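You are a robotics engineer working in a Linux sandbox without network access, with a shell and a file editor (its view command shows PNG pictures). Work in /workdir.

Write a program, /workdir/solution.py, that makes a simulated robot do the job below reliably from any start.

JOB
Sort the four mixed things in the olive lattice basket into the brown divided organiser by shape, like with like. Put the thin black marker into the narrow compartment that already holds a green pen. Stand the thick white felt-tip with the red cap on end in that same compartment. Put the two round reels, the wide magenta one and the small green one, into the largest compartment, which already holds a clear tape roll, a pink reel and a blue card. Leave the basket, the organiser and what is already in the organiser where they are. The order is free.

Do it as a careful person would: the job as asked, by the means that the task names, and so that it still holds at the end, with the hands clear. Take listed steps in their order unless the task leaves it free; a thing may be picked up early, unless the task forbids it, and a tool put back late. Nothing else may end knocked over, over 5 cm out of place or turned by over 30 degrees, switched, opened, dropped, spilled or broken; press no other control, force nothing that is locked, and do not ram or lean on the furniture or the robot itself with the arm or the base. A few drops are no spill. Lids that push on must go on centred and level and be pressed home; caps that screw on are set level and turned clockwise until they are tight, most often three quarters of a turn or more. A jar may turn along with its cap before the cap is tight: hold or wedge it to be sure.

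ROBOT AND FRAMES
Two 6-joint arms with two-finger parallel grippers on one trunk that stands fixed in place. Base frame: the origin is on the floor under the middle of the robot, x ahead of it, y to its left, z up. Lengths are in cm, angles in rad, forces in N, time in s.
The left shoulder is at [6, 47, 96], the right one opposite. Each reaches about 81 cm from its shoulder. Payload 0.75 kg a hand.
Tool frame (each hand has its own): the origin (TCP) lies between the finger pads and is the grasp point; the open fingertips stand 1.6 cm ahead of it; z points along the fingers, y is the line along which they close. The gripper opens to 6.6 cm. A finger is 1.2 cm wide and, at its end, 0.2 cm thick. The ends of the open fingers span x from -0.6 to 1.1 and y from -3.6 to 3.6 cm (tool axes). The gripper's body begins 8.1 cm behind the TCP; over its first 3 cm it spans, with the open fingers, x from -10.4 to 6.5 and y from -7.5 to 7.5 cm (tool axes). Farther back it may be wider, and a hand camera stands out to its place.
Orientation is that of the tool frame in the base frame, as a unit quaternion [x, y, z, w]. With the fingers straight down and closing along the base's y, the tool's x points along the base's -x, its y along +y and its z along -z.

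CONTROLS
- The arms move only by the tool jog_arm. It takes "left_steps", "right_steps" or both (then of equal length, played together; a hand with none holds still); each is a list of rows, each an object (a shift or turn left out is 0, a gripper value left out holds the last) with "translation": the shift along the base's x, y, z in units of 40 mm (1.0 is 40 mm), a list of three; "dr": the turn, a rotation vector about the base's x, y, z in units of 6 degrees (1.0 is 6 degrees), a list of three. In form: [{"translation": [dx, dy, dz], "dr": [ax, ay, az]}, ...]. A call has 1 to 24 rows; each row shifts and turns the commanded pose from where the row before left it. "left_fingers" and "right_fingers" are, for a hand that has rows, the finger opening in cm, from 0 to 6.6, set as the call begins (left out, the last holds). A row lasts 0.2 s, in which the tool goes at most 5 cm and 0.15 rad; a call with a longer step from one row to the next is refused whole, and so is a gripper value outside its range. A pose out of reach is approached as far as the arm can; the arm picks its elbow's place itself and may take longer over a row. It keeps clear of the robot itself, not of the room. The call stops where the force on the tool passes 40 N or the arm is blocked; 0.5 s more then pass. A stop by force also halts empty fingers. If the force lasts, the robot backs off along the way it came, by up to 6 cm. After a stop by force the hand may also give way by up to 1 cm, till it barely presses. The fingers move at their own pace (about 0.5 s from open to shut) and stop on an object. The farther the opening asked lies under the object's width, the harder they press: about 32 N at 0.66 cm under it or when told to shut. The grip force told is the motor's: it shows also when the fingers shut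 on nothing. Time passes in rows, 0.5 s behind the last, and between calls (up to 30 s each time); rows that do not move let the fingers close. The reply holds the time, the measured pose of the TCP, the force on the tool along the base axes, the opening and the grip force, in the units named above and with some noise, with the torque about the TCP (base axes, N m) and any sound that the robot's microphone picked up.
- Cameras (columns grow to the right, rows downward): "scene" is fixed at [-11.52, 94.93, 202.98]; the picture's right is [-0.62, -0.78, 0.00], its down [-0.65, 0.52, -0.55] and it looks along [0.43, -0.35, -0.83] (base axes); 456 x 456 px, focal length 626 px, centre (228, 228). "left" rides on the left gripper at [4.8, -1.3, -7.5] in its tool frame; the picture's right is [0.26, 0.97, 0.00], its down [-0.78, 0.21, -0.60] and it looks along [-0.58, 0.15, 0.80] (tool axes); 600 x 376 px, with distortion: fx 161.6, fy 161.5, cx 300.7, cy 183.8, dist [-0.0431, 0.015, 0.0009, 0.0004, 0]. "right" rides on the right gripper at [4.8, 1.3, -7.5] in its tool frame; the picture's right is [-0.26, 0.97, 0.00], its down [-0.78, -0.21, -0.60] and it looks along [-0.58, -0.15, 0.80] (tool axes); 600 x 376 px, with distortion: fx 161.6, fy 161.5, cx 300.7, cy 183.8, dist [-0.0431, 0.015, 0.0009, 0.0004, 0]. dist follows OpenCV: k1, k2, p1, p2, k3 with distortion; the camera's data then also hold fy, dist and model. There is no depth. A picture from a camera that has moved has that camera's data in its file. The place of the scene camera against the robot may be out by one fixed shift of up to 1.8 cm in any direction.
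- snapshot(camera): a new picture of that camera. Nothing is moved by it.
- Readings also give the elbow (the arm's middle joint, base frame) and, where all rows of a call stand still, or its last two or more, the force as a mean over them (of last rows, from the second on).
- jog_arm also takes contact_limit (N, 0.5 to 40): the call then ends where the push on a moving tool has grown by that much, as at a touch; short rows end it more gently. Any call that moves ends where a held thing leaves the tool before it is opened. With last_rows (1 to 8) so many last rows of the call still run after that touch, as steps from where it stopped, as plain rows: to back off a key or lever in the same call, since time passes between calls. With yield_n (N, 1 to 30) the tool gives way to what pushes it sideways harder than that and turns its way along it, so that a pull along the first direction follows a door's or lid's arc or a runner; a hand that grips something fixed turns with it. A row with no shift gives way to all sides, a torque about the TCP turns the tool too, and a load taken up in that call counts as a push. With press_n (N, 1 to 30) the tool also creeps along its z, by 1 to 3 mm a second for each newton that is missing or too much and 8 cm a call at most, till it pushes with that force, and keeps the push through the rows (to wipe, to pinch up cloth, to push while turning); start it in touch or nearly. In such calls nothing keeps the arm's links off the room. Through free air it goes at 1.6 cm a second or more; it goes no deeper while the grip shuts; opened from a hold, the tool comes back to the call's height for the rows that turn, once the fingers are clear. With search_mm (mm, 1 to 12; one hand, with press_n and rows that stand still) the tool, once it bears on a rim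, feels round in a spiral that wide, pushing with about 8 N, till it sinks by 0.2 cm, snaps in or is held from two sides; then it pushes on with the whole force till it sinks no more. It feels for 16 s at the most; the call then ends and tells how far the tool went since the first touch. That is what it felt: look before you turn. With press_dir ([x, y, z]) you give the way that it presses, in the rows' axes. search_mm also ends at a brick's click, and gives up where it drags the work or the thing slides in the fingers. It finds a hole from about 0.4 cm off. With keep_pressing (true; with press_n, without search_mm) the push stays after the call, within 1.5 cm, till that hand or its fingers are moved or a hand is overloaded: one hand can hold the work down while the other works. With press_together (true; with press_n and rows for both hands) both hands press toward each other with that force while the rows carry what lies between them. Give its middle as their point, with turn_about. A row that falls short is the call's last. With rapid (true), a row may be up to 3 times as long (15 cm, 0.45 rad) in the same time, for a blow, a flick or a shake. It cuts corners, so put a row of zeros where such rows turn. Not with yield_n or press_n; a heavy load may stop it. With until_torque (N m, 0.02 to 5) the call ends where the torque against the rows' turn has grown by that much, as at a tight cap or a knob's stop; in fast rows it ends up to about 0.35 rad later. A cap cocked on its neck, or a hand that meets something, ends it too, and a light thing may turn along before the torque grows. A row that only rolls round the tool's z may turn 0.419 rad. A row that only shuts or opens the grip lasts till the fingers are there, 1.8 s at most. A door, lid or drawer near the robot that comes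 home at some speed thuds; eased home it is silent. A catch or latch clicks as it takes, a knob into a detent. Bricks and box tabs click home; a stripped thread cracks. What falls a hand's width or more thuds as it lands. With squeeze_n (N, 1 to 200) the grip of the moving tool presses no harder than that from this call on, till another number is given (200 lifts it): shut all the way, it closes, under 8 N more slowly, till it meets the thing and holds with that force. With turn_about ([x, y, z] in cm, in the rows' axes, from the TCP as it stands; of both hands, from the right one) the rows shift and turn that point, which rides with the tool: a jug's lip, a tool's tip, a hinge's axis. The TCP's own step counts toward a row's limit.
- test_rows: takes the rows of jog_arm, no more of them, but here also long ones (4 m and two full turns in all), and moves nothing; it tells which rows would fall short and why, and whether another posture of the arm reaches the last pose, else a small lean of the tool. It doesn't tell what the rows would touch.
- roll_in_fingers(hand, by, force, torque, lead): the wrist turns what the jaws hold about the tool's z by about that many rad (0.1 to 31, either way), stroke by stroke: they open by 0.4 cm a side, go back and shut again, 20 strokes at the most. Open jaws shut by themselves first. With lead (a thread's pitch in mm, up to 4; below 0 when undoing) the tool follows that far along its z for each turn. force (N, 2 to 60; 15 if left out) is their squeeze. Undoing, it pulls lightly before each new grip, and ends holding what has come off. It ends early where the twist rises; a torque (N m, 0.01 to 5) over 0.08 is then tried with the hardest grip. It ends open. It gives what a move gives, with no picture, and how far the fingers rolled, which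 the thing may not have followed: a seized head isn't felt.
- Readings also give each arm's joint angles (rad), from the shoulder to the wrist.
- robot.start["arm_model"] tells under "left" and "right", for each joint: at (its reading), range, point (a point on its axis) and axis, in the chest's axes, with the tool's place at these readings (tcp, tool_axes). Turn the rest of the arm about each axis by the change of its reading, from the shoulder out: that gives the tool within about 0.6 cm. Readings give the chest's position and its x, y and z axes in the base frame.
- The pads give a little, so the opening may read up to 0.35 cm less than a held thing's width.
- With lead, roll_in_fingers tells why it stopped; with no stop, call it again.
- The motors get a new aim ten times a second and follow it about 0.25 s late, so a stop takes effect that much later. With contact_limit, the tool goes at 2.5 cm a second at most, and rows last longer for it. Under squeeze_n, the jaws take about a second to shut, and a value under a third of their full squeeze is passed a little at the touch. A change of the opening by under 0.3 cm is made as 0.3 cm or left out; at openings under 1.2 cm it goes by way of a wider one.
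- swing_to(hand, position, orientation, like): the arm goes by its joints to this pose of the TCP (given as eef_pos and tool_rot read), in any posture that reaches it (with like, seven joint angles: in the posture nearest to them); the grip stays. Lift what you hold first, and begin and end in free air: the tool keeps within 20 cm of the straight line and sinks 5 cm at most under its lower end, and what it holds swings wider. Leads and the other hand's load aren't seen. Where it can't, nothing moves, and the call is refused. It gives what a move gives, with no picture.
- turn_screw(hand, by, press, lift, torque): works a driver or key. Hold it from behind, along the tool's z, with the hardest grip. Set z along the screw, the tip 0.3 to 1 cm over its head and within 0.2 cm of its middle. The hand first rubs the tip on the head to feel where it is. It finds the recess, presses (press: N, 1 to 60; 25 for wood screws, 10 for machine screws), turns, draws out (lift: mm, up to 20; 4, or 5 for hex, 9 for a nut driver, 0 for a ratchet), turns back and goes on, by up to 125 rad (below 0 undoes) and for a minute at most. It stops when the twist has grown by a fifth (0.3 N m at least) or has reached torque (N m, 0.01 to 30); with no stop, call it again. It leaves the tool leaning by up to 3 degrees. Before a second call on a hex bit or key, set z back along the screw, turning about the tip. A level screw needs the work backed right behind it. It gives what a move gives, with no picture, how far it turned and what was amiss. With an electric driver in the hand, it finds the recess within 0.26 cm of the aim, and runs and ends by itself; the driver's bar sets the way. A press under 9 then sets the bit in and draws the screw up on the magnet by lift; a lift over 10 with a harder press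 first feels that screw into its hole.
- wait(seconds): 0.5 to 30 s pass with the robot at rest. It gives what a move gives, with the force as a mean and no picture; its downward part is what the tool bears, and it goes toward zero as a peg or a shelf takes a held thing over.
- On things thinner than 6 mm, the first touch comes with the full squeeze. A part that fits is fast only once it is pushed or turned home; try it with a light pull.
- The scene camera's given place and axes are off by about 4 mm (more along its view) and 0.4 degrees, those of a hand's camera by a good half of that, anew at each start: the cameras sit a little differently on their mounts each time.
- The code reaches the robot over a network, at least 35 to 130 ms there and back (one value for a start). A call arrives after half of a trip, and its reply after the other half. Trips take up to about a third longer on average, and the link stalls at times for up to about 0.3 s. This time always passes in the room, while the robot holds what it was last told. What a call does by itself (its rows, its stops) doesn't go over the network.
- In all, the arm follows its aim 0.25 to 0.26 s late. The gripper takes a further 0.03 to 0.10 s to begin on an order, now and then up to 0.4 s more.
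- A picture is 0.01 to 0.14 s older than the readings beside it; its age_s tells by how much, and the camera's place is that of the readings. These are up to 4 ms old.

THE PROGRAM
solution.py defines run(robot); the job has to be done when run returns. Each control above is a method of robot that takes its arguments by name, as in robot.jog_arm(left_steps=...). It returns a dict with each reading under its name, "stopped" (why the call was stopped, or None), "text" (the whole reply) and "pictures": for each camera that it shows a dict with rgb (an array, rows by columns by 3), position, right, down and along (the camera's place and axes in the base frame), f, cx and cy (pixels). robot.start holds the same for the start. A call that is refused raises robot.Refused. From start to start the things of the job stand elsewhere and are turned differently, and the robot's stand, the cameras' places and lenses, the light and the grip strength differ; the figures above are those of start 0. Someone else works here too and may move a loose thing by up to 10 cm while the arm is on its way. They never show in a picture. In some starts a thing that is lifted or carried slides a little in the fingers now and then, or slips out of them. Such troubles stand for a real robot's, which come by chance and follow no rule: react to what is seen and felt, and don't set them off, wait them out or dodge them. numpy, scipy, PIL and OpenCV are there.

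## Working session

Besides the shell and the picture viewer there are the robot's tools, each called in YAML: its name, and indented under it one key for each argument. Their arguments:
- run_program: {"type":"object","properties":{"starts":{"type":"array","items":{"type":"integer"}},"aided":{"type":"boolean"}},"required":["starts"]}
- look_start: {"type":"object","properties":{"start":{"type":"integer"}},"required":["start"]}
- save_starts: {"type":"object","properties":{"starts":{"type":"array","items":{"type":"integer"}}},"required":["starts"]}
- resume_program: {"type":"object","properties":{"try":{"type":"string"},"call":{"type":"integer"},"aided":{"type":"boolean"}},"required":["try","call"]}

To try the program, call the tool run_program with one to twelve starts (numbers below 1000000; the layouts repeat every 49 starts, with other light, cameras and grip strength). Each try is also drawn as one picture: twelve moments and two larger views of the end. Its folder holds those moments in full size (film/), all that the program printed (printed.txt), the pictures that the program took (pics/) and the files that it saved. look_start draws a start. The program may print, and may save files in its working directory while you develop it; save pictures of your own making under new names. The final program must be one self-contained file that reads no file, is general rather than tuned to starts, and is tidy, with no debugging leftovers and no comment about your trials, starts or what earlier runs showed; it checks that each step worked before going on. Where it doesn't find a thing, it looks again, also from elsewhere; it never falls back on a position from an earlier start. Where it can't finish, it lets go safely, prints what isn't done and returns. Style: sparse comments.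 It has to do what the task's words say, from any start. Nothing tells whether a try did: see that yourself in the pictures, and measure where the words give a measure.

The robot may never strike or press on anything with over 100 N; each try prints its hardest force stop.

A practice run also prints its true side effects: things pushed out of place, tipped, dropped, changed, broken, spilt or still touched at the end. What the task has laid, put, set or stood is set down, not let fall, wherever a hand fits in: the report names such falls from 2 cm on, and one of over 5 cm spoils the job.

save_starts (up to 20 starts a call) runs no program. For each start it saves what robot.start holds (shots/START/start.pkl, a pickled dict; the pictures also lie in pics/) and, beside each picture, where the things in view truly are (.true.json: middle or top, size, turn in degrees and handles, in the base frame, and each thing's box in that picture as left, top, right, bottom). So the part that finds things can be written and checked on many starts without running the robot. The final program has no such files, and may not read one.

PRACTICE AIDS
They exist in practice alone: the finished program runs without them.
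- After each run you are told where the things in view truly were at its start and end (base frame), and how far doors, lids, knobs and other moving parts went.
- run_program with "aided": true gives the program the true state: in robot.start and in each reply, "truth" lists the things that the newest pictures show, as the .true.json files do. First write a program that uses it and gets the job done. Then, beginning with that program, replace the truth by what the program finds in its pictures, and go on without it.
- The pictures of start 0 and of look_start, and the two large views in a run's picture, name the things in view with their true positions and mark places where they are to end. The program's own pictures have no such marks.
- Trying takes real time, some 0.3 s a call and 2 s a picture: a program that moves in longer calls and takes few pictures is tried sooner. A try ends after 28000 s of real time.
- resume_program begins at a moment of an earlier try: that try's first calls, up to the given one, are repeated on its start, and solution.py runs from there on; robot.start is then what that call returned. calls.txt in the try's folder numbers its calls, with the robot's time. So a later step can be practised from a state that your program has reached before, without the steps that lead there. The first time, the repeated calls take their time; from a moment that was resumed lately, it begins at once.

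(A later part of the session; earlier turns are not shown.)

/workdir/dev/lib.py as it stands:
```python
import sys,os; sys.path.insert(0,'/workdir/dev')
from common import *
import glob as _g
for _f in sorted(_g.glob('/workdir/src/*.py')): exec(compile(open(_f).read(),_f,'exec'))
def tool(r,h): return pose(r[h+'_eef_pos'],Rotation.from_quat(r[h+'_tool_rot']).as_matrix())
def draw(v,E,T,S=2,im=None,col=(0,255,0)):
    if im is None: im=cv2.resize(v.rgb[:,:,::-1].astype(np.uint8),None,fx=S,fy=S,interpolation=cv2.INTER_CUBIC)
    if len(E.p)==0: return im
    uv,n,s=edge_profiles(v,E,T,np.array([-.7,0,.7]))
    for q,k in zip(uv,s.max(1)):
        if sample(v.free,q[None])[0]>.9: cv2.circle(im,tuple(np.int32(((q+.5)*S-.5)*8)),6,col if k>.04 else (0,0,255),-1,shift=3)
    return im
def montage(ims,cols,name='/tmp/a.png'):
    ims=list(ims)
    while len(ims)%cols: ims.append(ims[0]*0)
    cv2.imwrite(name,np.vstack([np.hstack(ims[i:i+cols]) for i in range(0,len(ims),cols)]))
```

```bash
cd /workdir && cat src/d_items.py src/e_kin.py src/f_belief.py src/g_search.py
```

```text
# ---------------------------------------------------------------- the items of the job

# A way to take a thing: the tool's pose, the opening before and after, and how much it is to be avoided.
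Grip = namedtuple("Grip", "tool opening width cost")


def pinch(point, x, z, depth):
    """The tool pose that has the point between the fingers, depth behind their tips."""
    return pose(point, axes(x, z)) @ pose(depth * UP - TIP)


class Item:
    """Something with a pose in the room, an outline (edges) and a signed distance (own_gap)."""
    pose = None
    roughness = 1.0
    dark = False

    def nudge(self, d):
        if self.pose is not None:
            self.pose = nudged(self.pose, d)

    def gap(self, p):
        return self.own_gap(apply(inv(self.pose), p))


class Container(Item):
    def covers(self, xy):
        return polygon_gap(apply(inv(self.pose), np.r_[xy[:2], TABLE]), self.outline) < 0

    def placed_hulls(self, solid=False):
        block = [np.r_[at_height(self.outline, 0), at_height(self.outline, self.height)]]
        return [apply(self.pose, hull) for hull in self.hulls() + (block if solid else [])]


class Organiser(Container):
    name = "organiser"
    outline, height, floor = OUTER, RIM, FLOOR
    edges = staticmethod(organiser_edges)
    CORNER, STEP = np.array([-16.0, -9.0, 0.0]), 0.15

    def __init__(self):
        x, y, self.heights = [np.arange(lo, hi, self.STEP) for lo, hi in zip(self.CORNER, (12, 16, 15))]
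        self.ground = np.stack(np.meshgrid(x, y, indexing="ij"), -1)
        self.field, self.ribbon_field = self.tabulate(organiser_gap), self.tabulate(ribbon_gap)

    def tabulate(self, gap_of):
        return np.stack([np.float32(gap_of(on_level(self.ground, z))) for z in self.heights], -1)

    def hulls(self):
        return [np.r_[at_height(OUTER, 0), at_height(OUTER, RIM)], CARD] + [corners(*box) for box in STICKS]

    def own_gap(self, p):
        cell = np.rint((p - self.CORNER) / self.STEP).astype(np.int32)
        inside = np.clip(cell, 0, np.array(self.field.shape) - 1)
        beyond = np.abs(cell - inside).max(axis=-1) * self.STEP
        return self.field[inside[..., 0], inside[..., 1], inside[..., 2]] + beyond


class Basket(Container):
    """Its frame lies on the table under its middle, y toward the wider end."""
    name = "basket"
    height, floor = 4.6, 0.3
    roughness = 3.0
    HALF = np.array([(5.2, -10.8), (6.3, -10.1), (6.8, -8.6), (8.95, 5.8), (8.85, 8.0), (7.9, 9.9), (6.1, 10.9)])
    outline = np.r_[HALF, HALF[::-1] * (-1, 1)]

    def hulls(self):
        return [np.r_[at_height(0.9 * np.array(side), self.floor), at_height(side, self.height)]
                for side in sides(self.outline)]

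    def own_gap(self, p):
        side = polygon_gap(p, self.outline) + 0.8 * np.clip(1 - p[..., 2] / self.height, 0, 1)
        return both(np.abs(side + 0.15) - 0.2, p[..., 2] - self.height)

    def edges(self, eye):
        edges = Edges()
        for a, b in sides(self.outline):
            out = unit([b[1] - a[1], a[0] - b[0], 0])
            if (out - UP / self.height) @ (eye - np.r_[a, self.height]) < 0:
                edges.add_line(np.r_[a, self.height - 0.3], np.r_[b, self.height - 0.3], OLIVE, 0.5)
            else:
                edges.add_line(np.r_[a, 0.1] - out, np.r_[b, 0.1] - out, OLIVE, 0.5)
        return edges


class Thing(Item):
    """A loose thing, round about its z axis. Its parts are drums: from z, to z, radius, colour."""
    hole = patch_at = 0.0
    clings = False
    stances = ()

    def __init__(self):
        self.length = self.parts[-1][1] - self.parts[0][0]
        self.radius = max(part[2] for part in self.parts)
        self.ends = np.array([UP, -UP]) * max(self.length / 2, self.radius)
        self.points = np.concatenate([ring(self.radius, z, int(8 + 8 * self.radius))
                                      for z in np.linspace(-0.5, 0.5, int(2 + self.length / 0.6)) * self.length])

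    def own_gap(self, p):
        r = np.hypot(p[..., 0], p[..., 1])
        return both(span(r, self.hole or -9, self.radius), np.abs(p[..., 2]) - self.length / 2)

    def edges(self, eye):
        edges = Edges()
        away = np.hypot(eye[0], eye[1])
        for low, high, radius, colour in self.parts:
            middle = UP * (low + high) / 2
            for z in (low, high):
                p = ring(radius, z, int(16 + 16 * radius))
                near = np.sum((p * (1, 1, 0)) * (eye - p), axis=1) > 0
                end = abs(z) > self.length / 2 - 0.1
                p = p[near != (end and (eye[2] - z) * (z - middle[2]) > 0)]
                if end or colour is RED:
                    edges.add_facing(p, np.cross(UP, p), (middle - p) * (1 if end else UP), eye, colour)
            if self.hole and abs(eye[2]) > 0.4 * away:
                p = ring(self.hole, np.sign(eye[2]) * self.length / 2, 28)
                edges.add_facing(p, np.cross(UP, p), p * (1, 1, 0), eye, colour)
            if not self.hole and away > 1.2 * radius:
                for turn in np.arccos(radius / away) * np.array([1, -1]):
                    out = radius * heading(np.arctan2(eye[1], eye[0]) + turn)
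                    edges.add_facing(line(out + UP * low, out + UP * high, 0.4), UP, -out, eye, colour)
        return edges


class Reel(Thing):
    compartment, window = LARGE, ((-4.6, -2.2), (0.8, 2.2))
    release = 0.7
    falls, fall_costs = (0, 1.5, 1.8, 2.2, 3.7, 4.4), (0, 0.15, 0.4, 2.5, 4, 25)

    def lying(self, xy, floor, along):
        return [pose((*xy, floor + self.length / 2))]

    def slanted(self, xy, floor, along):
        return [pose((*xy, floor + self.length))] + [pose((*xy, floor + self.radius), axes(UP, heading(a)))
                                                     for a in np.arange(6) * np.pi / 6]

    def level(self, hold):
        """The pose in which it lies at the origin with the hand above it."""
        return pose(self.rest * UP, axes(np.array([1.0, 0, 0]), -np.sign(hold[2, 2]) * UP))

    def settled(self, at, support):
        """Likely resting poses in the organiser after a release at that pose, each with its spread."""
        return [(pose((*at[:2, 3], support + self.rest)), 0.6 * FLAT), (shifted(at, -0.7 * UP), 0.6 * ANYHOW)]

    def lead(self, hold):
        return hold[:3, 3]

    def grips(self):
        middle, axis = self.pose[:3, 3], self.pose[:3, 2] * np.sign(self.pose[2, 2])
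        if axis[2] < 0.6:
            up = unit(UP - axis * axis[2])
            for way, lean in itertools.product((1, -1), (-0.5, -0.25, 0, 0.25, 0.5)):
                z = rot(lean * axis) @ -up
                tool = pinch(middle - z * self.radius, way * np.cross(axis, z), z, 1.5)
                yield Grip(tool, self.length + 1.4, self.length, 1 + abs(lean))
            return
        for turn, lean in itertools.product(np.radians(np.arange(0, 360, 15)), (0, -0.25, 0.25, -0.5, 0.5)):
            x, y, _ = axes(heading(turn), -axis).T
            z = rot(lean * y) @ -axis
            for aside, depth, opening, width, cost in self.pinches:
                tool = pinch(middle + axis * self.length / 2 + aside * y, x, z, depth - 0.2 * abs(lean))
                yield Grip(tool, opening, width, cost + 3 * lean ** 2)

    def attitudes(self, hold):
        """Tool orientations over the organiser, each with its cost."""
        tilts = [np.zeros(3)] + [t * heading(a) for t in (0.2, 0.4, 0.6) for a in np.arange(8) * np.pi / 4]
        for tilt, turn in itertools.product(tilts, np.radians(np.arange(0, 360, 15))):
            r = rot(tilt) @ axes(heading(turn), -UP)
            yield r, 0.5 * tilt @ tilt + 2 * min(1 - (r @ hold[:3, 2])[2] ** 2, 0.4)


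class MagentaReel(Reel):
    """Too wide for the compartment with fingers round it, so one finger goes into its hole."""
    name, tint, patch = "magenta reel", "magenta", (6.0, 6.0)
    parts, hole = [(-0.8, 0.8, 3.0, MAGENTA)], 1.1
    pinches, clings = [(1.9, 0.9, 3.05, 2.0, 0), (-1.9, 0.9, 3.05, 2.0, 0)], True
    rest, target, par = 0.8, ((-2.6, -0.9), 2.0), 4.0


class GreenReel(Reel):
    name, tint, patch = "green reel", "green", (3.2, 3.2)
    parts, hole = [(-1.0, 1.0, 1.6, GREEN)], 0.55
    pinches = [(0, 1.3, 4.6, 3.2, 0), (0, 1.3, 4.0, 3.2, 0.2)]
    rest, target, par = 1.0, ((-2.0, -0.3), 1.5), 1.0


class Pen(Thing):
    """Taken near one end by a leaning hand, and stood in the slot so that it tips away from the ribbon."""
    compartment, window = SLOT, ((-11.4, -2.2), (-9.6, 3.4))
    release, rest = 1.0, 0.15

    def lying(self, xy, floor, along):
        return [pose((*xy, floor + self.radius), axes(UP, way * along)) @ pose(-self.patch_at * UP)
                for way in ((1, -1) if self.patch_at else (1,))]

    def slanted(self, xy, floor, along):
        return [shifted(at, UP) for at in self.lying(xy, floor, along)]

    def level(self, hold):
        return pose(self.radius * UP, axes(-UP, (1, 0, 0)) @ axes(hold[2, :3], UP).T)

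    def settled(self, at, support):
        return [(at, 0.4 * ANYHOW)]

    def top(self, hold):
        """The direction, in the tool frame, toward the end that is held."""
        return hold[:3, 2] * np.sign((TIP - hold[:3, 3]) @ hold[:3, 2])

    def lead(self, hold):
        return hold[:3, 3] - self.top(hold) * self.length / 2

    def grips(self):
        middle, axis = self.pose[:3, 3], self.pose[:3, 2]
        up = unit(UP - axis * axis[2])
        for (along, cost), lean, spare in itertools.product(self.pinches, np.radians([-25, 0, 15, 22, 30, 38, 46]),
                                                            (1.7, 0.9)):
            foot = -np.sign(along) * axis
            depth = (self.radius - self.tip_lift - 0.48 * abs(np.sin(lean))) / np.cos(lean)
            tool = pinch(middle + along * axis, -foot, foot * np.sin(lean) - up * np.cos(lean), depth)
            yield Grip(tool, 2 * self.radius + spare, 2 * self.radius, cost + 3 * (lean - 0.42) ** 2)

    def attitudes(self, hold):
        for (outward, lean, cost), turn in itertools.product(self.leans, np.radians(np.arange(0, 360, 10))):
            upright = axes(heading(turn), (-outward, -lean, 1))
            yield upright @ axes(np.array([0.0, 1.0, 0.0]), self.top(hold)).T, cost


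class FeltTip(Pen):
    name, tint, patch, patch_at = "white felt-tip", "red", (1.8, 4.8), 4.3
    parts = [(-6.72, -5.95, 0.85, RED), (-5.95, 1.8, 0.85, WHITE), (2.0, 6.68, 0.9, RED)]
    pinches, tip_lift = [(1.0, 0), (3.0, 1.0), (5.0, 2.5), (-1.5, 2.0), (-3.5, 2.0)], 0.2
    leans, target, par = [(0.03, 0.18, 0)], ((-10.9, -1.75), 0.2), 4.2
    falls, fall_costs = (0, 0.2, 1.0, 2.5), (0, 0.05, 4, 25)
    # In the slot it stands in the corner, or has slid to a slant.
    stances = [pose(middle, axes(heading(0), way * np.array(axis))) for way in (1, -1)
               for middle, axis in (((-11.2, -3.0, 7.3), (-0.03, -0.1, 1)), ((-11.0, -0.9, 5.4), (0, -0.79, 0.61)))]


class Marker(Pen):
    name, tint, patch = "black marker", "black", (1.1, 7.6)
    parts, dark = [(-3.8, 3.8, 0.53, DARK)], True
    pinches, tip_lift = [(2.7, 0), (-2.7, 0), (3.05, 0.8), (-3.05, 0.8), (0.5, 4)], 0.05
    leans = [(0.02, 0.2, 0), (0.02, 0.1, 0.3), (0.02, 0.35, 0.2), (0.15, 0.15, 0.3), (-0.15, 0.15, 0.4)]
    target, par = ((-10.9, 0.7), 0.7), 2.0
    falls, fall_costs = (0, 0.2, 1.1, 1.6), (0, 0.05, 2, 25)


# ---------------------------------------------------------------- the arms' kinematics
# Joints: turn, shoulder, elbow, forearm roll, wrist bend, tool roll. The wrist always bends the same way.

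UPPER_ARM, UPPER_ARM_SLANT, FOREARM, HAND = np.hypot(6, 30), np.arctan2(6, 30), 30.0, 20.0
LOWEST = np.array([-2.0, -1.81, 0.2, -3.05, 0.2, -3.05])
HIGHEST = np.array([2.0, 1.22, 2.75, 3.05, 2.0, 3.05])


def turn_z(a):
    c, s = np.cos(a), np.sin(a)
    return np.array([[c, -s, 0], [s, c, 0], [0, 0, 1]])


def turn_y(a):
    c, s = np.cos(a), np.sin(a)
    return np.array([[c, 0, s], [0, 1, 0], [-s, 0, c]])


def forward(shoulder, q):
    plane = turn_z(q[0])
    forearm = plane @ turn_y(q[1] + q[2])
    wrist = shoulder + UPPER_ARM * (plane @ turn_y(q[1] + UPPER_ARM_SLANT))[:, 2] + FOREARM * forearm[:, 2]
    tool = forearm @ turn_z(q[3]) @ turn_y(q[4]) @ turn_z(q[5])
    return pose(wrist + HAND * tool[:, 2], tool)


def backward(shoulder, tool):
    wrist = tool[:3, 3] - HAND * tool[:3, 2] - shoulder
    d = np.linalg.norm(wrist)
    turn, slope = np.arctan2(wrist[1], wrist[0]), np.arctan2(np.hypot(wrist[0], wrist[1]), wrist[2])
    upper = slope - np.arccos(np.clip((UPPER_ARM ** 2 + d * d - FOREARM ** 2) / (2 * UPPER_ARM * d), -1, 1))
    lower = slope + np.arccos(np.clip((FOREARM ** 2 + d * d - UPPER_ARM ** 2) / (2 * FOREARM * d), -1, 1))
    m = (turn_z(turn) @ turn_y(lower)).T @ tool[:3, :3]
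    return np.array([turn, upper - UPPER_ARM_SLANT, lower - upper + UPPER_ARM_SLANT, np.arctan2(m[1, 2], m[0, 2]),
                     np.arccos(np.clip(m[2, 2], -1, 1)), np.arctan2(m[2, 1], -m[2, 0])])


def joint_room(q):
    """How far the joints are from their limits and from the stretched or straight-wristed arm."""
    return float(np.min(np.minimum(q - LOWEST - (0, 0, 0.2, 0, 0, 0), HIGHEST - q)))


# ---------------------------------------------------------------- what is known of the room

FLAT = np.array([1.0, 1.0, 0.03, 0.004, 0.004, 0.15])
ANYHOW = np.array([1.5, 1.5, 1.0, 0.3, 0.3, 0.3])


class Belief:
    """A Kalman filter over the errors of the arms, of the scene camera and of the items' poses."""

    def __init__(self, members):
        self.slots = {member: np.arange(6 * i, 6 * i + 6) for i, member in enumerate(members)}
        self.cov = np.zeros((6 * len(members),) * 2)

    def loosen(self, member, sigma):
        self.cov[self.slots[member], self.slots[member]] += np.square(sigma)

    def restart(self, member, sigma):
        self.cov[self.slots[member]] = self.cov[:, self.slots[member]] = 0
        self.loosen(member, sigma)

    def assess(self, view, item, hidden_by, tries, share):
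        """Fits the item's outline. Returns the match (None with under that share in sight) and a call to adopt it."""
        slots = np.r_[self.slots[view.owner], self.slots[item]]

        def seen(x):
            return inv(view.owner.camera(view.joints, x[:6])) @ nudged(item.pose, x[6:])

        def edges(eye):
            found = item.edges(eye)
            return found.keep(unhidden(apply(item.pose, found.p), apply(item.pose, eye), hidden_by))

        eye = apply(inv(item.pose), view.place[:3, 3])
        in_sight = view.sees(apply(item.pose, edges(eye).p))
        if in_sight.sum() < max(share * len(in_sight), min(0.25 * len(item.edges(eye).p), 30)):
            return None, None
        values, vectors = np.linalg.eigh(self.cov)
        root = vectors * np.sqrt(np.maximum(values, 0))
        jac = np.stack([gap(seen(np.zeros(12)), seen(1e-4 * e)) / 1e-4 for e in np.eye(12)], 1)
        modes = root @ np.linalg.svd(jac @ root[slots], full_matrices=False)[2].T
        u, match, cov = fit(view, edges, lambda u: seen(modes[slots] @ u), np.ones(6), tries, 4, item.roughness)

        def adopt():
            for member, slot in self.slots.items():
                member.nudge(modes[slot] @ u)
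            self.cov -= modes @ (np.eye(6) - cov) @ modes.T

        return match - 0.004 * u @ u, adopt


# ---------------------------------------------------------------- searching a picture

CELL = 0.5
MAP = np.stack(np.meshgrid(np.arange(5, 105, CELL), np.arange(-125, 125, CELL), indexing="ij"), -1)


def map_cells(p):
    cell = np.rint((p[..., :2] - MAP[0, 0]) / CELL).astype(int)
    cell = np.clip(cell, 0, np.array(MAP.shape[:2]) - 1)
    return cell[..., 0], cell[..., 1]


def balanced(view):
    """The picture in shares of its brightest colourless surface."""
    rgb = cv2.GaussianBlur(view.rgb, (0, 0), 0.6)
    low = rgb.min(axis=2)
    return rgb / np.median(rgb[low >= np.percentile(low, 92)], axis=0)


def from_above(view, z):
    """The balanced colours of the level z on the map, and where they are in sight."""
    p = on_level(MAP, z)
    return sample(balanced(view), view.project(p)), view.sees(p)


def bare(rgb):
    """Where a map shows plain pale surface, lit or in shadow."""
    low, high = rgb.min(axis=2), rgb.max(axis=2)
    rough = cv2.morphologyEx(low, cv2.MORPH_BLACKHAT, np.ones((5, 5), np.uint8)) > 0.12
    return (low > np.maximum(0.78 * high, 0.3)) & (cv2.blur(np.float32(rough), (5, 5)) < 0.15)


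def peaks(score, apart, count):
    score, found = score.copy(), []
    for _ in range(count):
        found.append(np.unravel_index(np.argmax(score), score.shape))
        cv2.circle(score, (int(found[-1][1]), int(found[-1][0])), int(apart), -9, -1)
    return found


def disc_mean(img, weight, inner, outer):
    r = np.arange(-outer, outer + CELL, CELL)
    r = np.hypot(r, r[:, None])
    kernel = np.float32((r >= inner) & (r <= outer))
    weight = np.float32(weight)
    return cv2.filter2D(np.float32(img) * weight, -1, kernel) / (cv2.filter2D(weight, -1, kernel) + 0.2 * kernel.sum())


def container_seeds(view, count=6):
    """Middles of the busy patches of a container's size that have bare surface round them."""
    rgb, seen = from_above(view, TABLE + 3)
    busy = ~bare(rgb)
    score = disc_mean(busy, seen, 0, 10) * disc_mean(~busy, seen, 13, 17)
    score[np.hypot(MAP[..., 0] - 6, np.abs(MAP[..., 1]) - 47) > 78] = 0
    score[box_gap(on_level(MAP, TABLE), *TRUNK) < 6] = 0
    return [MAP[cell] for cell in peaks(score, 8 / CELL, count)]


def container_guesses(view, item, count=4):
    """Poses at which the container's outline meets the most edges."""
    middle = np.r_[(item.outline.min(axis=0) + item.outline.max(axis=0)) / 2, 0]
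    shifts = np.array(list(itertools.product(np.arange(-5, 5.1, 0.5), repeat=2)))
    slopes = np.dstack([cv2.GaussianBlur(g, (0, 0), 1.0) * view.free[..., None] for g in view.slope])
    guesses = []
    for seed, yaw in itertools.product(container_seeds(view), np.radians(np.arange(0, 360, 6))):
        at = flat_pose(*seed, yaw) @ pose(-middle)
        edges = item.edges(apply(inv(at), view.place[:3, 3]))
        edges.keep(slice(None, None, 3))
        uv = view.project(apply(at, edges.p))
        t = unit(view.project(apply(at, edges.p + 0.05 * edges.t)) - uv)
        moved = view.project(at_height(seed + shifts, TABLE + 4)) - view.project(np.r_[seed, TABLE + 4])
        cell = np.clip(np.rint(uv + moved[:, None]).astype(int), 0, np.array(slopes.shape[1::-1]) - 1)
        weights = np.c_[edges.colour * t[:, 1:], -edges.colour * t[:, :1]]
        score = np.clip(np.einsum("snc,nc->sn", slopes[cell[..., 1], cell[..., 0]], weights), -0.02, 0.06).mean(axis=1)
        guesses.append((score.max(), shifted(at, np.r_[shifts[np.argmax(score)], 0])))
    best = []
    for _, at in sorted(guesses, key=lambda g: -g[0]):
        if len(best) < count and all(np.abs(gap(at, other) / (2, 2, 1, 1, 1, 0.25)).max() > 1 for other in best):
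            best.append(at)
    return best


def tint_of(view, tint):
    """How strongly each pixel has this tint, from 0 to 1."""
    r, g, b = np.moveaxis(np.log(balanced(view) + 0.05), 2, 0)
    return np.clip({"magenta": np.minimum(r, b + 0.2) - g,
                    "green": 1.3 * (g - r),
                    "red": 1.2 * (r - g - 1.5 * np.abs(b - g)),
                    "black": -0.6 * (r + 0.4 + 0.3 * np.maximum(r - b - 0.3, 0))}[tint], 0, 1)


def patches(view, thing, middle, reach, height, count=4):
    """Contrast, middle and direction of the places that look most like the thing's coloured patch."""
    step = 0.2
    tint = tint_of(view, thing.tint)
    across, along = (np.array(thing.patch) / step).astype(int)
    grid = np.stack(np.meshgrid(*[np.arange(-reach, reach, step)] * 2, indexing="ij"), -1)
    turns = np.radians(np.arange(0, 180, 10 if along > across else 180))
    scores, spots = [], []
    for turn in turns:
        p = apply(flat_pose(*middle, turn), on_level(grid, height + 1.4))
        uv = view.project(p)
        seen = np.float32(sample(view.free, uv) > 0.99)
        level = sample(tint, uv) * seen

        def mean(rows, columns):
            return cv2.blur(level, (columns, rows)) / np.maximum(cv2.blur(seen, (columns, rows)), 0.6)

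        around = [np.roll(mean(along, 3), side * (across // 2 + 4), 1) for side in (1, -1)]
        around += [np.roll(mean(4, across), side * (along // 2 + 5), 0) for side in (1, -1)]
        scores.append(mean(int(0.85 * along), int(0.75 * across)) - (np.max(around, 0) + np.mean(around, 0)) / 2)
        spots.append(p[..., :2])
    found = []
    for score, p, turn in zip(scores, spots, turns):
        found += [(score[cell], p[cell], heading(turn)) for cell in peaks(score, 2 / step, count)]
    best = []
    for patch in sorted(found, key=lambda f: -f[0]):
        if patch[0] > 0.08 and all(np.linalg.norm(patch[1] - other[1]) > 3 for other in best):
            best.append(patch)
    return best[:count]
```

```bash
cd /workdir && cat src/b_shapes.py src/c_view.py dev/replay.py dev/s.py dev/debug.py
```

```text
# ---------------------------------------------------------------- the gripper's shape (tool frame)

TIP = np.array([0.32, 0.0, 1.6])
# Sections of a finger: distance behind the tip, x from, x to, inner and outer y beyond half the opening.
FINGER = np.array([[0.0, -0.16, 0.80, 0.00, 0.22],
                   [2.5, -1.02, 1.32, 0.22, 1.27],
                   [4.6, -1.74, 1.80, 0.41, 2.10],
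                   [5.3, -1.98, 2.25, 0.48, 2.35],
                   [5.8, -2.15, 2.55, 0.52, 2.50],
                   [6.3, -2.35, 2.60, 0.56, 2.58],
                   [6.9, -2.45, 2.50, 0.62, 2.60],
                   [7.3, -2.00, 2.20, 0.65, 2.60],
                   [9.2, -2.00, 2.20, 0.70, 2.60]])
# Rail, motor, wrist, camera, camera stalk, bracket and the block on it.
BODY = [((-2.3, -7.6, -10.3), (2.3, 7.6, -7.5)), ((-3.4, -3.0, -14.0), (3.4, 3.0, -8.8)),
        ((-3.0, -3.8, -23.0), (3.0, 3.8, -14.0)), ((4.0, -2.5, -9.4), (6.5, 2.5, -7.1)),
        ((2.3, -1.8, -9.4), (4.0, 1.8, -8.2)), ((-6.0, -2.0, -13.6), (-3.4, 2.0, -11.2)),
        ((-10.5, -2.4, -14.2), (-6.0, 2.4, -10.0))]


def finger_sections(width, side):
    return np.array([[(x, side * (width / 2 + y), TIP[2] - d) for x, y in ((x0, y0), (x1, y0), (x1, y1), (x0, y1))]
                     for d, x0, x1, y0, y1 in FINGER])


@functools.lru_cache(maxsize=64)
def finger_points(width, step=0.45):
    pts = []
    for side in (1, -1):
        sections = finger_sections(width, side)
        for lo, hi in zip(sections, sections[1:]):
            coarse = step * (1 if lo[0, 2] > -3.5 else 2)
            for s in np.linspace(0, 1, int(np.ceil((lo[0, 2] - hi[0, 2]) / coarse)), endpoint=False):
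                loop = lo + s * (hi - lo)
                pts += [loop] + [line(a, b, 2 * coarse) for a, b in sides(loop) if np.linalg.norm(b - a) > 1]
    return np.concatenate(pts)


def body_points(step=1.3):
    pts = []
    for lo, hi in BODY:
        p = np.array(list(itertools.product(*[np.linspace(a, b, 1 + int(np.ceil((b - a) / step)))
                                              for a, b in zip(lo, hi)])))
        pts.append(p[box_gap(p, lo, hi) > -1e-6])
    return np.concatenate(pts)


BODY_POINTS = body_points()


def fingertip_edges(width):
    edges = Edges()
    for side in (1, -1):
        tip, back = finger_sections(width, side)[:2]
        for a, b in ((tip[0], tip[1]), (back[0], tip[0]), (tip[2], back[2])):
            a, b = (b, a) if side > 0 else (a, b)
            edges.add_line(a + 0.08 * (b - a), b + 0.08 * (a - b), DARK, 0.14)
    return edges


def blot(view, points, margin=3):
    """Takes the outline of a convex set of points (camera frame) out of the picture's free part."""
    points = points[points[:, 2] > 0.2]
    if len(points) > 2:
        hull = cv2.convexHull(np.int32(np.round(view.pixels(points))))
        cv2.fillConvexPoly(view.free, hull, 0)
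        cv2.polylines(view.free, [hull], True, 0, 2 * margin)


def blot_fingers(view, width, mount):
    for side in (1, -1):
        sections = finger_sections(width, side)
        for lo, hi in zip(sections, sections[1:]):
            outline = np.concatenate([line(a, b, 0.2) for loop in (lo, hi) for a, b in sides(loop)] + [lo, hi])
            blot(view, apply(inv(mount), outline))
    view.free[-36:] = 0


# ---------------------------------------------------------------- the organiser
# Its frame lies on the table under the middle of the largest compartment, x away from the pen slot.

RIM, FLOOR = 6.6, 0.6
OUTER = np.array([(-13.3, -5.1), (9.05, -5.82), (9.1, 11.52), (-12.16, 13.03)])
SLOT = np.array([(-12.16, -3.8), (-8.44, -3.99), (-8.0, 4.68), (-11.61, 4.84)])
LARGE = np.array([(-7.27, -4.01), (6.97, -4.5), (7.01, 3.87), (-6.88, 4.65)])
STICK_BINS = (np.array([(-10.45, 7.27), (-0.09, 6.71), (0.11, 10.8), (-9.8, 11.37)]),
              np.array([(0.51, 6.63), (7.91, 6.19), (7.91, 10.23), (0.71, 10.64)]))
RIBBON = np.array([(-10.43, 3.72), (-2.37, -4.86), (-1.83, -4.41), (-9.9, 4.22)])
CARD = np.array([(-6.99, 2.65, 0.6), (-1.99, 2.22, 0.6), (-1.72, 4.96, 9.18), (-6.71, 5.11, 9.28)])
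GREEN_PEN = ((-9.17, 2.03, 1.15), (-9.5, -4.27, 7.45), 0.4)
TAPE = (np.array([3.03, -0.18, 4.6]), unit([1, 0, 0]), 4.05, 2.2)
STICKS = (((5.5, 6.2, 5.5), (9.2, 10.2, 8.7)), ((-3.2, 6.6, 5.5), (1.2, 10.6, 7.9)),
          ((-10.4, 7.0, 5.5), (-8.8, 10.4, 7.2)), ((-7.8, 10.4, 5.5), (-4.6, 11.9, 8.3)))


def walls_gap(p):
    hollow = np.min([polygon_gap(p, c) for c in (SLOT, LARGE) + STICK_BINS], axis=0)
    return both(np.maximum(polygon_gap(p, OUTER), -hollow), p[..., 2] - RIM)


def ribbon_gap(p):
    return both(polygon_gap(p, RIBBON), span(p[..., 2], RIM - 0.05, RIM + 0.35))


def contents_gap(p):
    frame = pose(CARD.mean(axis=0), axes(CARD[1] - CARD[0], np.cross(CARD[1] - CARD[0], CARD[3] - CARD[0])))
    card = box_gap(apply(inv(frame), p), (-2.55, -4.55, -0.1), (2.55, 4.55, 0.1))
    return np.min([card, drum_gap(p, *TAPE), rod_gap(p, *GREEN_PEN)] + [box_gap(p, *b) for b in STICKS], axis=0)


def organiser_gap(p):
    return np.min([walls_gap(p), ribbon_gap(p), contents_gap(p)], axis=0)


def add_prism_outline(edges, poly, low, high, eye, colour):
    faces = [np.cross(np.r_[b - a, 0], UP) @ (eye - np.r_[a, 0]) > 0 for a, b in sides(poly)]
    for i, (a, b) in enumerate(sides(poly)):
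        z = low if faces[i] else high
        a, b = a + 0.8 * unit(b - a), b + 0.8 * unit(a - b)
        edges.add_line(np.r_[a, z], np.r_[b, z], colour, 0.5)


def organiser_edges(eye):
    edges = Edges()
    for hollow in (SLOT, LARGE) + STICK_BINS:
        edges.add_loop(at_height(hollow, RIM)[::-1], BRIGHT)
    edges.keep(ribbon_gap(edges.p) > 0.25)
    edges.add_loop(at_height(RIBBON, RIM + 0.03), PINK, 0.3)
    add_prism_outline(edges, OUTER, 0.2, RIM - 0.2, eye, BROWN)
    return edges.keep(unhidden(edges.p, eye, lambda p: contents_gap(p) - 0.2, start=0.0))


# ---------------------------------------------------------------- pictures and edge fitting

# Colour directions (RGB) in which a surface stands out from what lies beside it.
BRIGHT = np.array([0.33, 0.33, 0.33])
DARK = -BRIGHT
BROWN = np.array([1.0, 0.0, -1.0])
OLIVE = np.array([0.1, 0.2, -0.9])
PINK = np.array([0.7, -1.0, 0.7])
MAGENTA = np.array([0.5, -0.6, 0.6])
GREEN = np.array([-1.0, 0.9, 0.0])
RED = np.array([0.9, -0.9, 0.0])
WHITE = np.array([0.0, 0.1, 0.7])


def sample(img, uv, border=0):
    flat = np.asarray(uv, np.float32).reshape(-1, 2)
    padded = np.pad(flat, ((0, 256 - len(flat) % 256), (0, 0))).reshape(-1, 256, 2)
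    out = cv2.remap(img, padded, None, cv2.INTER_LINEAR, borderValue=[border] * 4)
    return out.reshape((-1,) + img.shape[2:])[:len(flat)].reshape(uv.shape[:-1] + img.shape[2:])


class View:
    """A picture with its lens, its place and its colour slopes."""

    def __init__(self, pic):
        self.rgb = np.asarray(pic["rgb"], np.float32)
        self.f = np.array([pic["f"], pic.get("fy", pic["f"])])
        self.centre = np.array([pic["cx"], pic["cy"]])
        self.dist = np.array(pic.get("dist", np.zeros(5)), float)
        self.given_place = pose(pic["position"], axes(np.array(pic["right"]), pic["along"]))
        self.owner = self.joints = None
        self.free = np.ones(self.rgb.shape[:2], np.float32)
        soft = cv2.GaussianBlur(self.rgb, (0, 0), 0.7)
        level = cv2.GaussianBlur(self.rgb, (0, 0), 4) + 25
        self.slope = [cv2.Sobel(soft, cv2.CV_32F, dx, 1 - dx) / (8 * level) for dx in (1, 0)]

    def attach(self, owner):
        """From now on the camera's place follows what is known of its owner."""
        self.owner, self.joints = owner, owner.joints

    @property
    def place(self):
        return self.owner.camera(self.joints) if self.owner else self.given_place

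    def hide(self, hulls, margin=2):
        for hull in hulls:
            blot(self, apply(inv(self.place), hull), margin)

    def without(self, hulls, margin=1):
        view = copy.copy(self)
        view.free = self.free.copy()
        view.hide(hulls, margin)
        return view

    def pixels(self, p):
        """Pixels of points given in the camera's own frame; far outside for those out of sight."""
        z = np.maximum(p[..., 2], 1e-3)
        x, y = p[..., 0] / z, p[..., 1] / z
        k1, k2, p1, p2, k3 = self.dist
        r = np.minimum(x * x + y * y, 7)
        g = 1 + r * (k1 + r * (k2 + r * k3))
        xy = np.stack([x * g + 2 * p1 * x * y + p2 * (r + 2 * x * x),
                       y * g + 2 * p2 * x * y + p1 * (r + 2 * y * y)], -1)
        return np.clip(self.centre + self.f * xy, -5000, 5000)

    def project(self, p):
        return self.pixels(apply(inv(self.place), p))

    def sees(self, p):
        return sample(self.free, self.project(p)) > 0.99


class Edges:
    """Points on a model's edges. Seen from the camera, the coloured side lies left of the tangent."""

    def __init__(self):
        self.p, self.t, self.colour = np.zeros((3, 0, 3))

    def add(self, p, t, colour):
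        self.p = np.r_[self.p, p]
        self.t = np.r_[self.t, np.broadcast_to(unit(t), p.shape)]
        self.colour = np.r_[self.colour, np.broadcast_to(colour, p.shape)]

    def add_facing(self, p, t, inward, eye, colour):
        left = np.sum(np.cross(eye - p, t) * inward, axis=1, keepdims=True)
        self.add(p, np.where(left > 0, 1, -1) * t, colour)

    def add_line(self, a, b, colour, step=0.4):
        self.add(line(a, b, step), np.subtract(b, a), colour)

    def add_loop(self, poly, colour, step=0.4):
        for a, b in sides(poly):
            self.add_line(a, b, colour, step)

    def keep(self, mask):
        self.p, self.t, self.colour = self.p[mask], self.t[mask], self.colour[mask]
        return self


def unhidden(p, eye, gap_of, reach=12.0, start=0.6, depth=0.08):
    """Which points have a line of sight to the eye past the solid with signed distance gap_of."""
    way = eye - p
    s = np.minimum(np.arange(start, reach, 0.3)[None], np.linalg.norm(way, axis=1)[:, None])
    return gap_of(p[:, None] + s[..., None] * unit(way)[:, None]).min(axis=1, initial=9) > -depth


def edge_profiles(view, edges, to_camera, offsets):
    uv = view.pixels(apply(to_camera, edges.p))
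    t = unit(view.pixels(apply(to_camera, edges.p + 0.05 * edges.t)) - uv)
    normal = np.c_[t[:, 1], -t[:, 0]]
    spots = uv[:, None] + offsets[None, :, None] * normal[:, None]
    slope = sum(sample(g, spots) * normal[:, None, i:i + 1] for i, g in enumerate(view.slope))
    strength = np.einsum("nkc,nc->nk", slope, edges.colour) * (sample(view.free, spots) > 0.5)
    return uv, normal, strength


def settle(view, edges, placing, sigma, d, reaches, roughness):
    """Draws the model's edges onto the picture's; placing(d) takes the model to the camera's frame."""
    info = np.diag(sigma ** -2.0)
    rows = np.arange(len(edges.p))
    for reach in reaches:
        step = max(0.5, reach / 8)
        offsets = np.arange(-2 * reach - step, 2 * reach + step + 1e-6, step)
        uv, normal, s = edge_profiles(view, edges, placing(d), offsets)
        mid = s[:, 1:-1]
        worth = np.where((mid >= s[:, :-2]) & (mid > s[:, 2:]), np.minimum(mid, 0.1 + 0.3 * mid), 0)
        k = np.argmax(worth * np.exp(-0.5 * (offsets[1:-1] / reach) ** 2), axis=1) + 1
        a, b, c = s[rows, k - 1], s[rows, k], s[rows, k + 1]
        miss = offsets[k] + step * np.clip(0.5 * (a - c) / np.minimum(a - 2 * b + c, -1e-6), -1, 1)
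        trust = np.clip((worth[rows, k - 1] - 0.015) / 0.06, 0, 1)
        jac = np.stack([np.sum((view.pixels(apply(placing(d + 1e-3 * e), edges.p)) - uv) * normal, 1) / 1e-3
                        for e in np.eye(len(d))], 1)
        scale = max(0.6 * roughness, 0.4 * reach)
        move = np.zeros(len(d))
        for width in (2.5 * scale, 1.5 * scale, scale):
            w = trust / (1 + ((miss - jac @ move) / width) ** 2) ** 2 / (2 * scale) ** 2
            info = jac.T @ (jac * w[:, None]) + np.diag(sigma ** -2.0)
            move = np.linalg.solve(info, jac.T @ (w * miss) - d / sigma ** 2)
        d = d + move
    return d, np.linalg.inv(info)


def edge_match(view, edges, to_camera):
    """The share of the model's edges that the picture bears out."""
    s = edge_profiles(view, edges, to_camera, np.array([-0.7, 0, 0.7]))[2].max(axis=1)
    return float(np.mean(np.clip(s / 0.08, 0, 1)))


def fit(view, edges_from, placing, sigma, tries=1, reach=4.0, roughness=1.0):
    """Best placing(d) within the spread sigma. Returns d, the match (0 to 1) and d's covariance."""
    sigma = np.asarray(sigma, float)

    def visible(d):
        edges = edges_from(inv(placing(d))[:3, 3])
        if len(edges.p):
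            edges.keep(sample(view.free, view.pixels(apply(placing(d), edges.p))) > 0.99)
        return edges

    def merit(edges, d):
        return edge_match(view, edges, placing(d)) - 0.004 * np.sum((d / sigma) ** 2)

    zero = np.zeros(len(sigma))
    edges = visible(zero)
    if len(edges.p) < 8:
        return zero, 0.0, np.diag(sigma ** 2)
    starts = [zero] + list(np.random.default_rng(0).normal(size=(tries - 1, len(sigma))) * sigma * 0.8)
    found = [settle(view, edges, placing, sigma, d, reach * np.array([1.5, 1, 0.7, 0.5, 0.4]), 1)[0] for d in starts]
    results = []
    for d in sorted(found, key=lambda d: -merit(edges, d))[:3]:
        edges = visible(d)
        if len(edges.p) >= 8:
            d, cov = settle(view, edges, placing, sigma, d, roughness * np.array([2, 1.5, 1.5, 1, 1]), roughness)
            results.append((merit(edges, d), d, edge_match(view, edges, placing(d)), cov))
    return max(results, key=lambda r: r[0])[1:] if results else (zero, 0.0, np.diag(sigma ** 2))


# view_at(run, n): the job as of the last saved state, and view n of that run
exec(open('/workdir/dev/lib.py').read())
import glob,re,json,pickle,time
from PIL import Image
np.set_printoptions(precision=2,suppress=True,linewidth=170)
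_O=Organiser();Organiser.__init__=lambda s:s.__dict__.update(_O.__dict__)
def picture(d,stem):
    p=json.load(open(f'{d}/pics/{stem}.json')); p['rgb']=np.array(Image.open(f'{d}/pics/{stem}.png').convert('RGB')); return p
class Fake:
    class Refused(Exception): pass
    def snapshot(s,camera): return {'pictures':{camera:s.pic}}
def view_at(run,n):
    d=glob.glob('/workdir/runs/'+run)[0]; L=open(d+'/debug.txt').read().split('\n')
    i=next(k for k,l in enumerate(L) if f' VIEW {n} ' in l); name=L[i].split()[4]
    c=[l.split()[1] for l in L[:i] if ' STATE ' in l]
    s=pickle.load(open(f'{d}/state_{c[-1]}.pkl','rb'))
    stems=sorted(os.path.basename(f)[:-4] for f in glob.glob(d+'/pics/*.png') if not os.path.basename(f).startswith('000'))
    rb=Fake(); rb.start=dict(load(int(d.split('start')[-1])%49)); rb.start['pictures']={k:picture(d,'000_'+k) for k in ('left','right','scene')}
    job=Job(rb); r=job.room
    for it,p in zip(r.items,s['poses']): it.pose=p
    r.belief.cov,r.scene.place,r.clutter,r.top=s['cov'],s['scene'],np.float64(s['clutter']),np.float64(s['top'])
    for a,x in zip(r.arms,s['arms']): a.__dict__.update(x); a.held=None; a.width=6.6; a.mount_fits=[0]*9
    job.placed={t for t in r.things if t.name in s['done']}
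    rb.pic=picture(d,stems[n-1]); assert stems[n-1].endswith(name),(stems[n-1],name)
    owner=r.scene if name=='scene' else r.arms[name=='right']
    if name!='scene':
        owner.read_tool=View(rb.pic).given_place@inv(owner.given_mount); owner.joints=owner.solve(owner.read_tool)
    return job,r.view(owner),L[i:]
import sys,glob,re
for d in sorted(glob.glob('/workdir/runs/%s*'%sys.argv[1])):
    try: L=open(d+'/debug.txt').read().split('\n')
    except FileNotFoundError: print(d,'no log'); continue
    print('==',d.split('/')[-1])
    checks=[l for l in L if ' CHECK' in l]; last=None
    for l in L:
        if re.search('PRINT|STOPPED|SOUND|MOVED|DESCEND False|LAYBY|held False|Error|File "|END$',l) and 'DESCEND True' not in l or (checks and l is checks[-1]):
            print(re.sub(r'array\(|\)|\'|  +',' ',l)[:260].replace('  ',' '))


# ================================================================ debug only
import time as _time, os as _os, traceback as _tb
np.set_printoptions(precision=2, suppress=True, linewidth=170)
_D = {"n": 0, "im": None, "view": None, "truth": {}, "clock": 0, "calls": 0, "log": open("debug.txt", "w"), "forces": open("forces.txt", "w"), "arms": {}, "force": np.zeros(3)}
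_NAMES = {'magenta reel': 'magenta ribbon reel', 'green reel': 'green thread reel', 'white felt-tip': 'marker pen', 'black marker': 'black marker'}
def _say(*a):
    print("%5.0f c%d" % (_D["clock"], _D["calls"]), *a, file=_D["log"], flush=True)
_print = print
def print(*a, **k):
    if not k: _say("PRINT", *a)
    import sys
    if not k and sys.exc_info()[0] and not isinstance(sys.exc_info()[1], Trouble): _say(_tb.format_exc())
    _print(*a, **k)
def _flush():
    if _D["im"] is not None:
        cv2.imwrite("v%03d.jpg" % _D["n"], _D["im"], [cv2.IMWRITE_JPEG_QUALITY, 88])
def _draw(view, item, X, col):
    if view is not _D["view"]: return
    E = item.edges(inv(X)[:3, 3])
    if not len(E.p): return
    uv, n, s = edge_profiles(view, E, X, np.array([-.7, 0, .7]))
    for q, k in zip(uv, s.max(1)):
        if abs(q).max() < 1000:
            c = (col if k > .04 else (0, 0, 255)) if sample(view.free, q[None])[0] > .9 else (255, 128, 0)
            cv2.circle(_D["im"], tuple(np.int32(((q + .5) * 2 - .5) * 8)), 6, c, -1, shift=3)
def _wrap(cls, name, after):
    f = getattr(cls, name)
    def g(*a, **k):
        t = _time.process_time()
        try: r = f(*a, **k)
        except Trouble as e:
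            _say(name, "TROUBLE", e); raise
        after(r, _time.process_time() - t, *a, **k); return r
    setattr(cls, name, g)
def _true(item):
    x = _D["truth"].get(_NAMES.get(item.name, ""))
    if x is None or "centre" not in x: return ""
    return "true %s yaw %s tilt %s" % (x["centre"], x.get("yaw"), x.get("tilt"))
def _err(item, at):
    x = _D["truth"].get(_NAMES.get(item.name, ""))
    if x is None or "centre" not in x: return ""
    out = "err %s" % (at[:3, 3] - x["centre"])
    if isinstance(item, Pen): out += " tilt %.1f/%s" % (np.degrees(np.arcsin(abs(at[2, 2]))), x.get("tilt"))
    else: out += " tilt %.1f/%s" % (np.degrees(np.arccos(min(1, abs(at[2, 2])))), x.get("tilt"))
    return out
def _view(r, dt, v, owner):
    _flush(); _D["n"] += 1; _D["view"] = v
    _D["im"] = cv2.resize(v.rgb[:, :, ::-1].astype(np.uint8), None, fx=2, fy=2, interpolation=cv2.INTER_CUBIC)
    _say("VIEW", _D["n"], owner.name, owner.tool()[:3, 3] if owner.name != "scene" else "")
_wrap(View, "attach", _view)
_M = []
_wrap(Room, "assess", lambda r, dt, *a, **k: _M.append(None if r[0] is None else round(float(r[0]), 2)))
def _tracked(name):
    def after(r, dt, room, view, item, *a, **k):
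        if item.pose is not None and r: _draw(view, item, inv(view.place) @ item.pose, (0, 255, 0))
        _say("  ", name, item.name, r, _M[:8], item.pose[:3, 3] if item.pose is not None else None, _err(item, item.pose) if item.pose is not None else "",
             "off %s" % np.degrees(view.owner.offset) if view.joints is not None else "", "%.1fs" % dt); _M.clear()
    return after
for _n in ("track", "find_thing", "find_container", "find_settled"): _wrap(Room, _n, _tracked(_n))
def _held(r, dt, room, view, arm):
    free = view.free; view.free = _D["free"]
    _draw(view, arm.held, inv(arm.mount) @ arm.hold, (0, 255, 255))
    m = edge_match(view, (lambda E: E.keep(sample(view.free, view.pixels(apply(inv(arm.mount) @ arm.hold, E.p))) > .99))(arm.held.edges(apply(inv(arm.hold), arm.mount[:3, 3]))), inv(arm.mount) @ arm.hold)
    view.free = free
    _say("   held", arm.hold_seen, "%.2f" % m, _D.pop("fits", ""), "was", _D["hold"][:3, 3], _D["hold"][:3, 2], "now", arm.hold[:3, 3], arm.hold[:3, 2], "w %.2f" % arm.width, _err(arm.held, arm.tool() @ arm.hold))
_wrap(Arm, "fit_hold", lambda r, dt, arm, view, thing, hold, *a: _D.setdefault("fits", []).append("%.2f/%.2f" % (r[0], np.linalg.norm(r[1][:3, 3] - hold[:3, 3]))))
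_see = Room.see_held
def _see2(room, view, arm):
    _D["free"] = view.free.copy(); _D["hold"] = arm.hold; return _see(room, view, arm)
Room.see_held = _see2
_wrap(Room, "see_held", _held)
_wrap(Arm, "__init__", lambda r, dt, arm, *a: _D["arms"].update({arm.name: arm}))
_follow = Arm.follow
def _follow2(arm, *a, **k):
    _D["moves"] = _D.get("moves", 0) + 1; return _follow(arm, *a, **k)
Arm.follow = _follow2
def _reach(r, dt, arm, tool, *a, **k):
    _say("   reach z %.1f" % tool[2, 3], "left", r, "rot %.1f" % np.degrees(np.linalg.norm(gap(arm.tool(), tool)[3:])), "n", _D.get("moves"), "lag", (1000 * (arm.joints - arm.aim)).astype(int), "F %.0f q3 %.2f" % (np.linalg.norm(_D["force"]), arm.joints[2])); _D["moves"] = 0
_wrap(Arm, "reach", _reach)
_wrap(Arm, "fingers", lambda r, dt, arm, w: _say("   fingers %.2f -> %.2f" % (w, arm.width)))
_wrap(Job, "travel", lambda r, dt, job, arm, goal: (_say("TRAVEL", arm.name, goal[:3, 3], "z", goal[:3, 2], "q", arm.joints, "left", gap(arm.tool(), goal)[:3]), _D.update(moves=0)))
_wrap(Job, "take", lambda r, dt, job, arm, thing, grip: _say("TAKEN", thing.name))
_wrap(Job, "let_go", lambda r, dt, job, arm, *a: _say("LET GO", apply(inv(job.room.organiser.pose) @ arm.tool(), TIP), _D.pop("fits", "")))
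_wrap(Job, "check", lambda r, dt, job, *a: _say("CHECK", [(t.tint, _local(_NAMES[t.name])) for t in job.room.things if t in job.placed]))
_wrap(Job, "descend", lambda r, dt, *a: _say("DESCEND", r))
_wrap(Room, "spots", lambda r, dt, room, view, thing, *a: _M.append("c" + "/".join("%.2f" % s[0] for s in r)))
_plan = Lowering.plan
def _plan2(self, arm, hold, width, shortlist=8):
    r = _plan(self, arm, hold, width, shortlist)
    if shortlist == 8: _say("PLAN cost %.1f" % r.cost, *(("tilt %.0f" % np.degrees(np.arccos(-r.turn[2, 2])), "z", r.turn[:, 2], r.places[[0, 5, 9, -1]].round(1).tolist()) if r.turn is not None else ()))
    return r
Lowering.plan = _plan2
_best = best_grip
def best_grip(room, thing, lowering=None, *a):
    t = _time.process_time(); r = _best(room, thing, lowering, *a)
    if not a: _say("GRIP", thing.name, "%.1f" % r[0], *((r[1].name, r[2].tool[:3, 3], "z", r[2].tool[:3, 2], r[2].opening) if r[1] else ()), "%.1fs" % (_time.process_time() - t))
    return r
_lay = best_layby
def best_layby(*a):
    t = _time.process_time(); r = _lay(*a); _say("LAYBY %.1f" % r[0], None if r[1] is None else r[1][:3, 3], "%.1fs" % (_time.process_time() - t)); return r
class _Robot:
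    def __init__(self, robot): self._r = robot; self.start = robot.start; self.Refused = robot.Refused
    def __getattr__(self, name):
        f = getattr(self._r, name)
        def g(**k):
            r = f(**k); _D["calls"] += 1; _D["clock"] = r.get("clock", _D["clock"])
            if name == "snapshot": _D["truth"] = {x["name"]: x for x in r.get("truth") or []}; _watch(None)
            if name == "jog_arm":
                h = "left" if "left_steps" in k else "right"
                _D["force"] = np.array(r[h + "_ft_force"])
                _print(_D["calls"], h, *r[h + "_joint angles"], *r[h + "_ft_force"], *r[h + "_ft_torque"], *_D["arms"][h].aim, file=_D["forces"], flush=True)
            if r.get("stopped"): _say("STOPPED", r["stopped"], r["text"][-600:] if "force" not in r["stopped"] else "")
            extra = [l for l in r.get("text", "").split("\n") if "sound" in l.lower() or "heard" in l.lower()]
            if extra: _say("SOUND", extra)
            return r
        return g
_run = run
def run(robot):
    try: _run(_Robot(robot))
    except Exception:
        _say(_tb.format_exc()); _print(_tb.format_exc())
    finally: _flush(); _say("END")
import pickle as _pk
_ARM = ("offset", "lag", "aim", "synced", "mount", "mount_fits", "given_mount", "hold", "hold_seen", "home", "looked_from")
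def _dump(job, tag):
    r = job.room
    s = {"poses": [i.pose for i in r.items], "cov": r.belief.cov, "scene": r.scene.place, "clutter": np.float16(r.clutter), "top": np.float16(r.top),
         "arms": [dict({k: getattr(a, k) for k in _ARM}, held=a.held and a.held.name) for a in r.arms], "done": [t.name for t in job.placed]}
    _pk.dump(s, open("state_c%d.pkl" % _D["calls"], "wb")); _say("STATE", tag)
def _restore(robot, s):
    st = dict(robot.start); st["pictures"] = {}
    for c in ("left", "right", "scene"): st["pictures"].update(robot.snapshot(camera=c)["pictures"])
    robot.start = st; job = Job(robot); r = job.room
    for i, p in zip(r.items, s["poses"]): i.pose = p
    r.belief.cov, r.scene.place, r.clutter = s["cov"], s["scene"], np.float64(s["clutter"]); r.top = np.float64(s.get("top", r.clutter))
    for a, x in zip(r.arms, s["arms"]):
        a.__dict__.update(x); a.held = next((t for t in r.things if t.name == x["held"]), None)
    job.placed = {t for t in r.things if t.name in s["done"]}
    return job
def _before(name):
    f = getattr(Job, name)
    def g(job, *a, **k):
        _dump(job, name); return f(job, *a, **k)
    setattr(Job, name, g)
for _n in ("sort_one", "stow", "let_go", "check"): _before(_n)
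def _local(name):
    T = _D["truth"]; o = _D.get("org"); p = T.get(name)
    if o is None or p is None: return None
    a = np.radians(o["yaw"]); c = np.array(o.get("top", o.get("centre")))
    return np.round((np.array(p["centre"]) - c) @ rot(a * UP), 2), "yaw", (p["yaw"] - o["yaw"] + 180) % 360 - 180, "tilt", p.get("tilt")
def _watch(room, *a):
    T = _D["truth"]
    _D["org"] = T.get("organiser big compartment", _D.get("org"))
    for n in ("organiser big compartment", "olive lattice basket", "green pen", "pink ribbon", "blue card sheet", "narrow tape roll"):
        if n in T:
            c = np.array(T[n].get("centre", T[n].get("top")))
            if n in _D.setdefault("was", {}) and np.abs(c - _D["was"][n]).max() > 0.15: _say("   MOVED", n, c - _D["was"][n]); _D["was"][n] = c
            _D["was"].setdefault(n, c)
```

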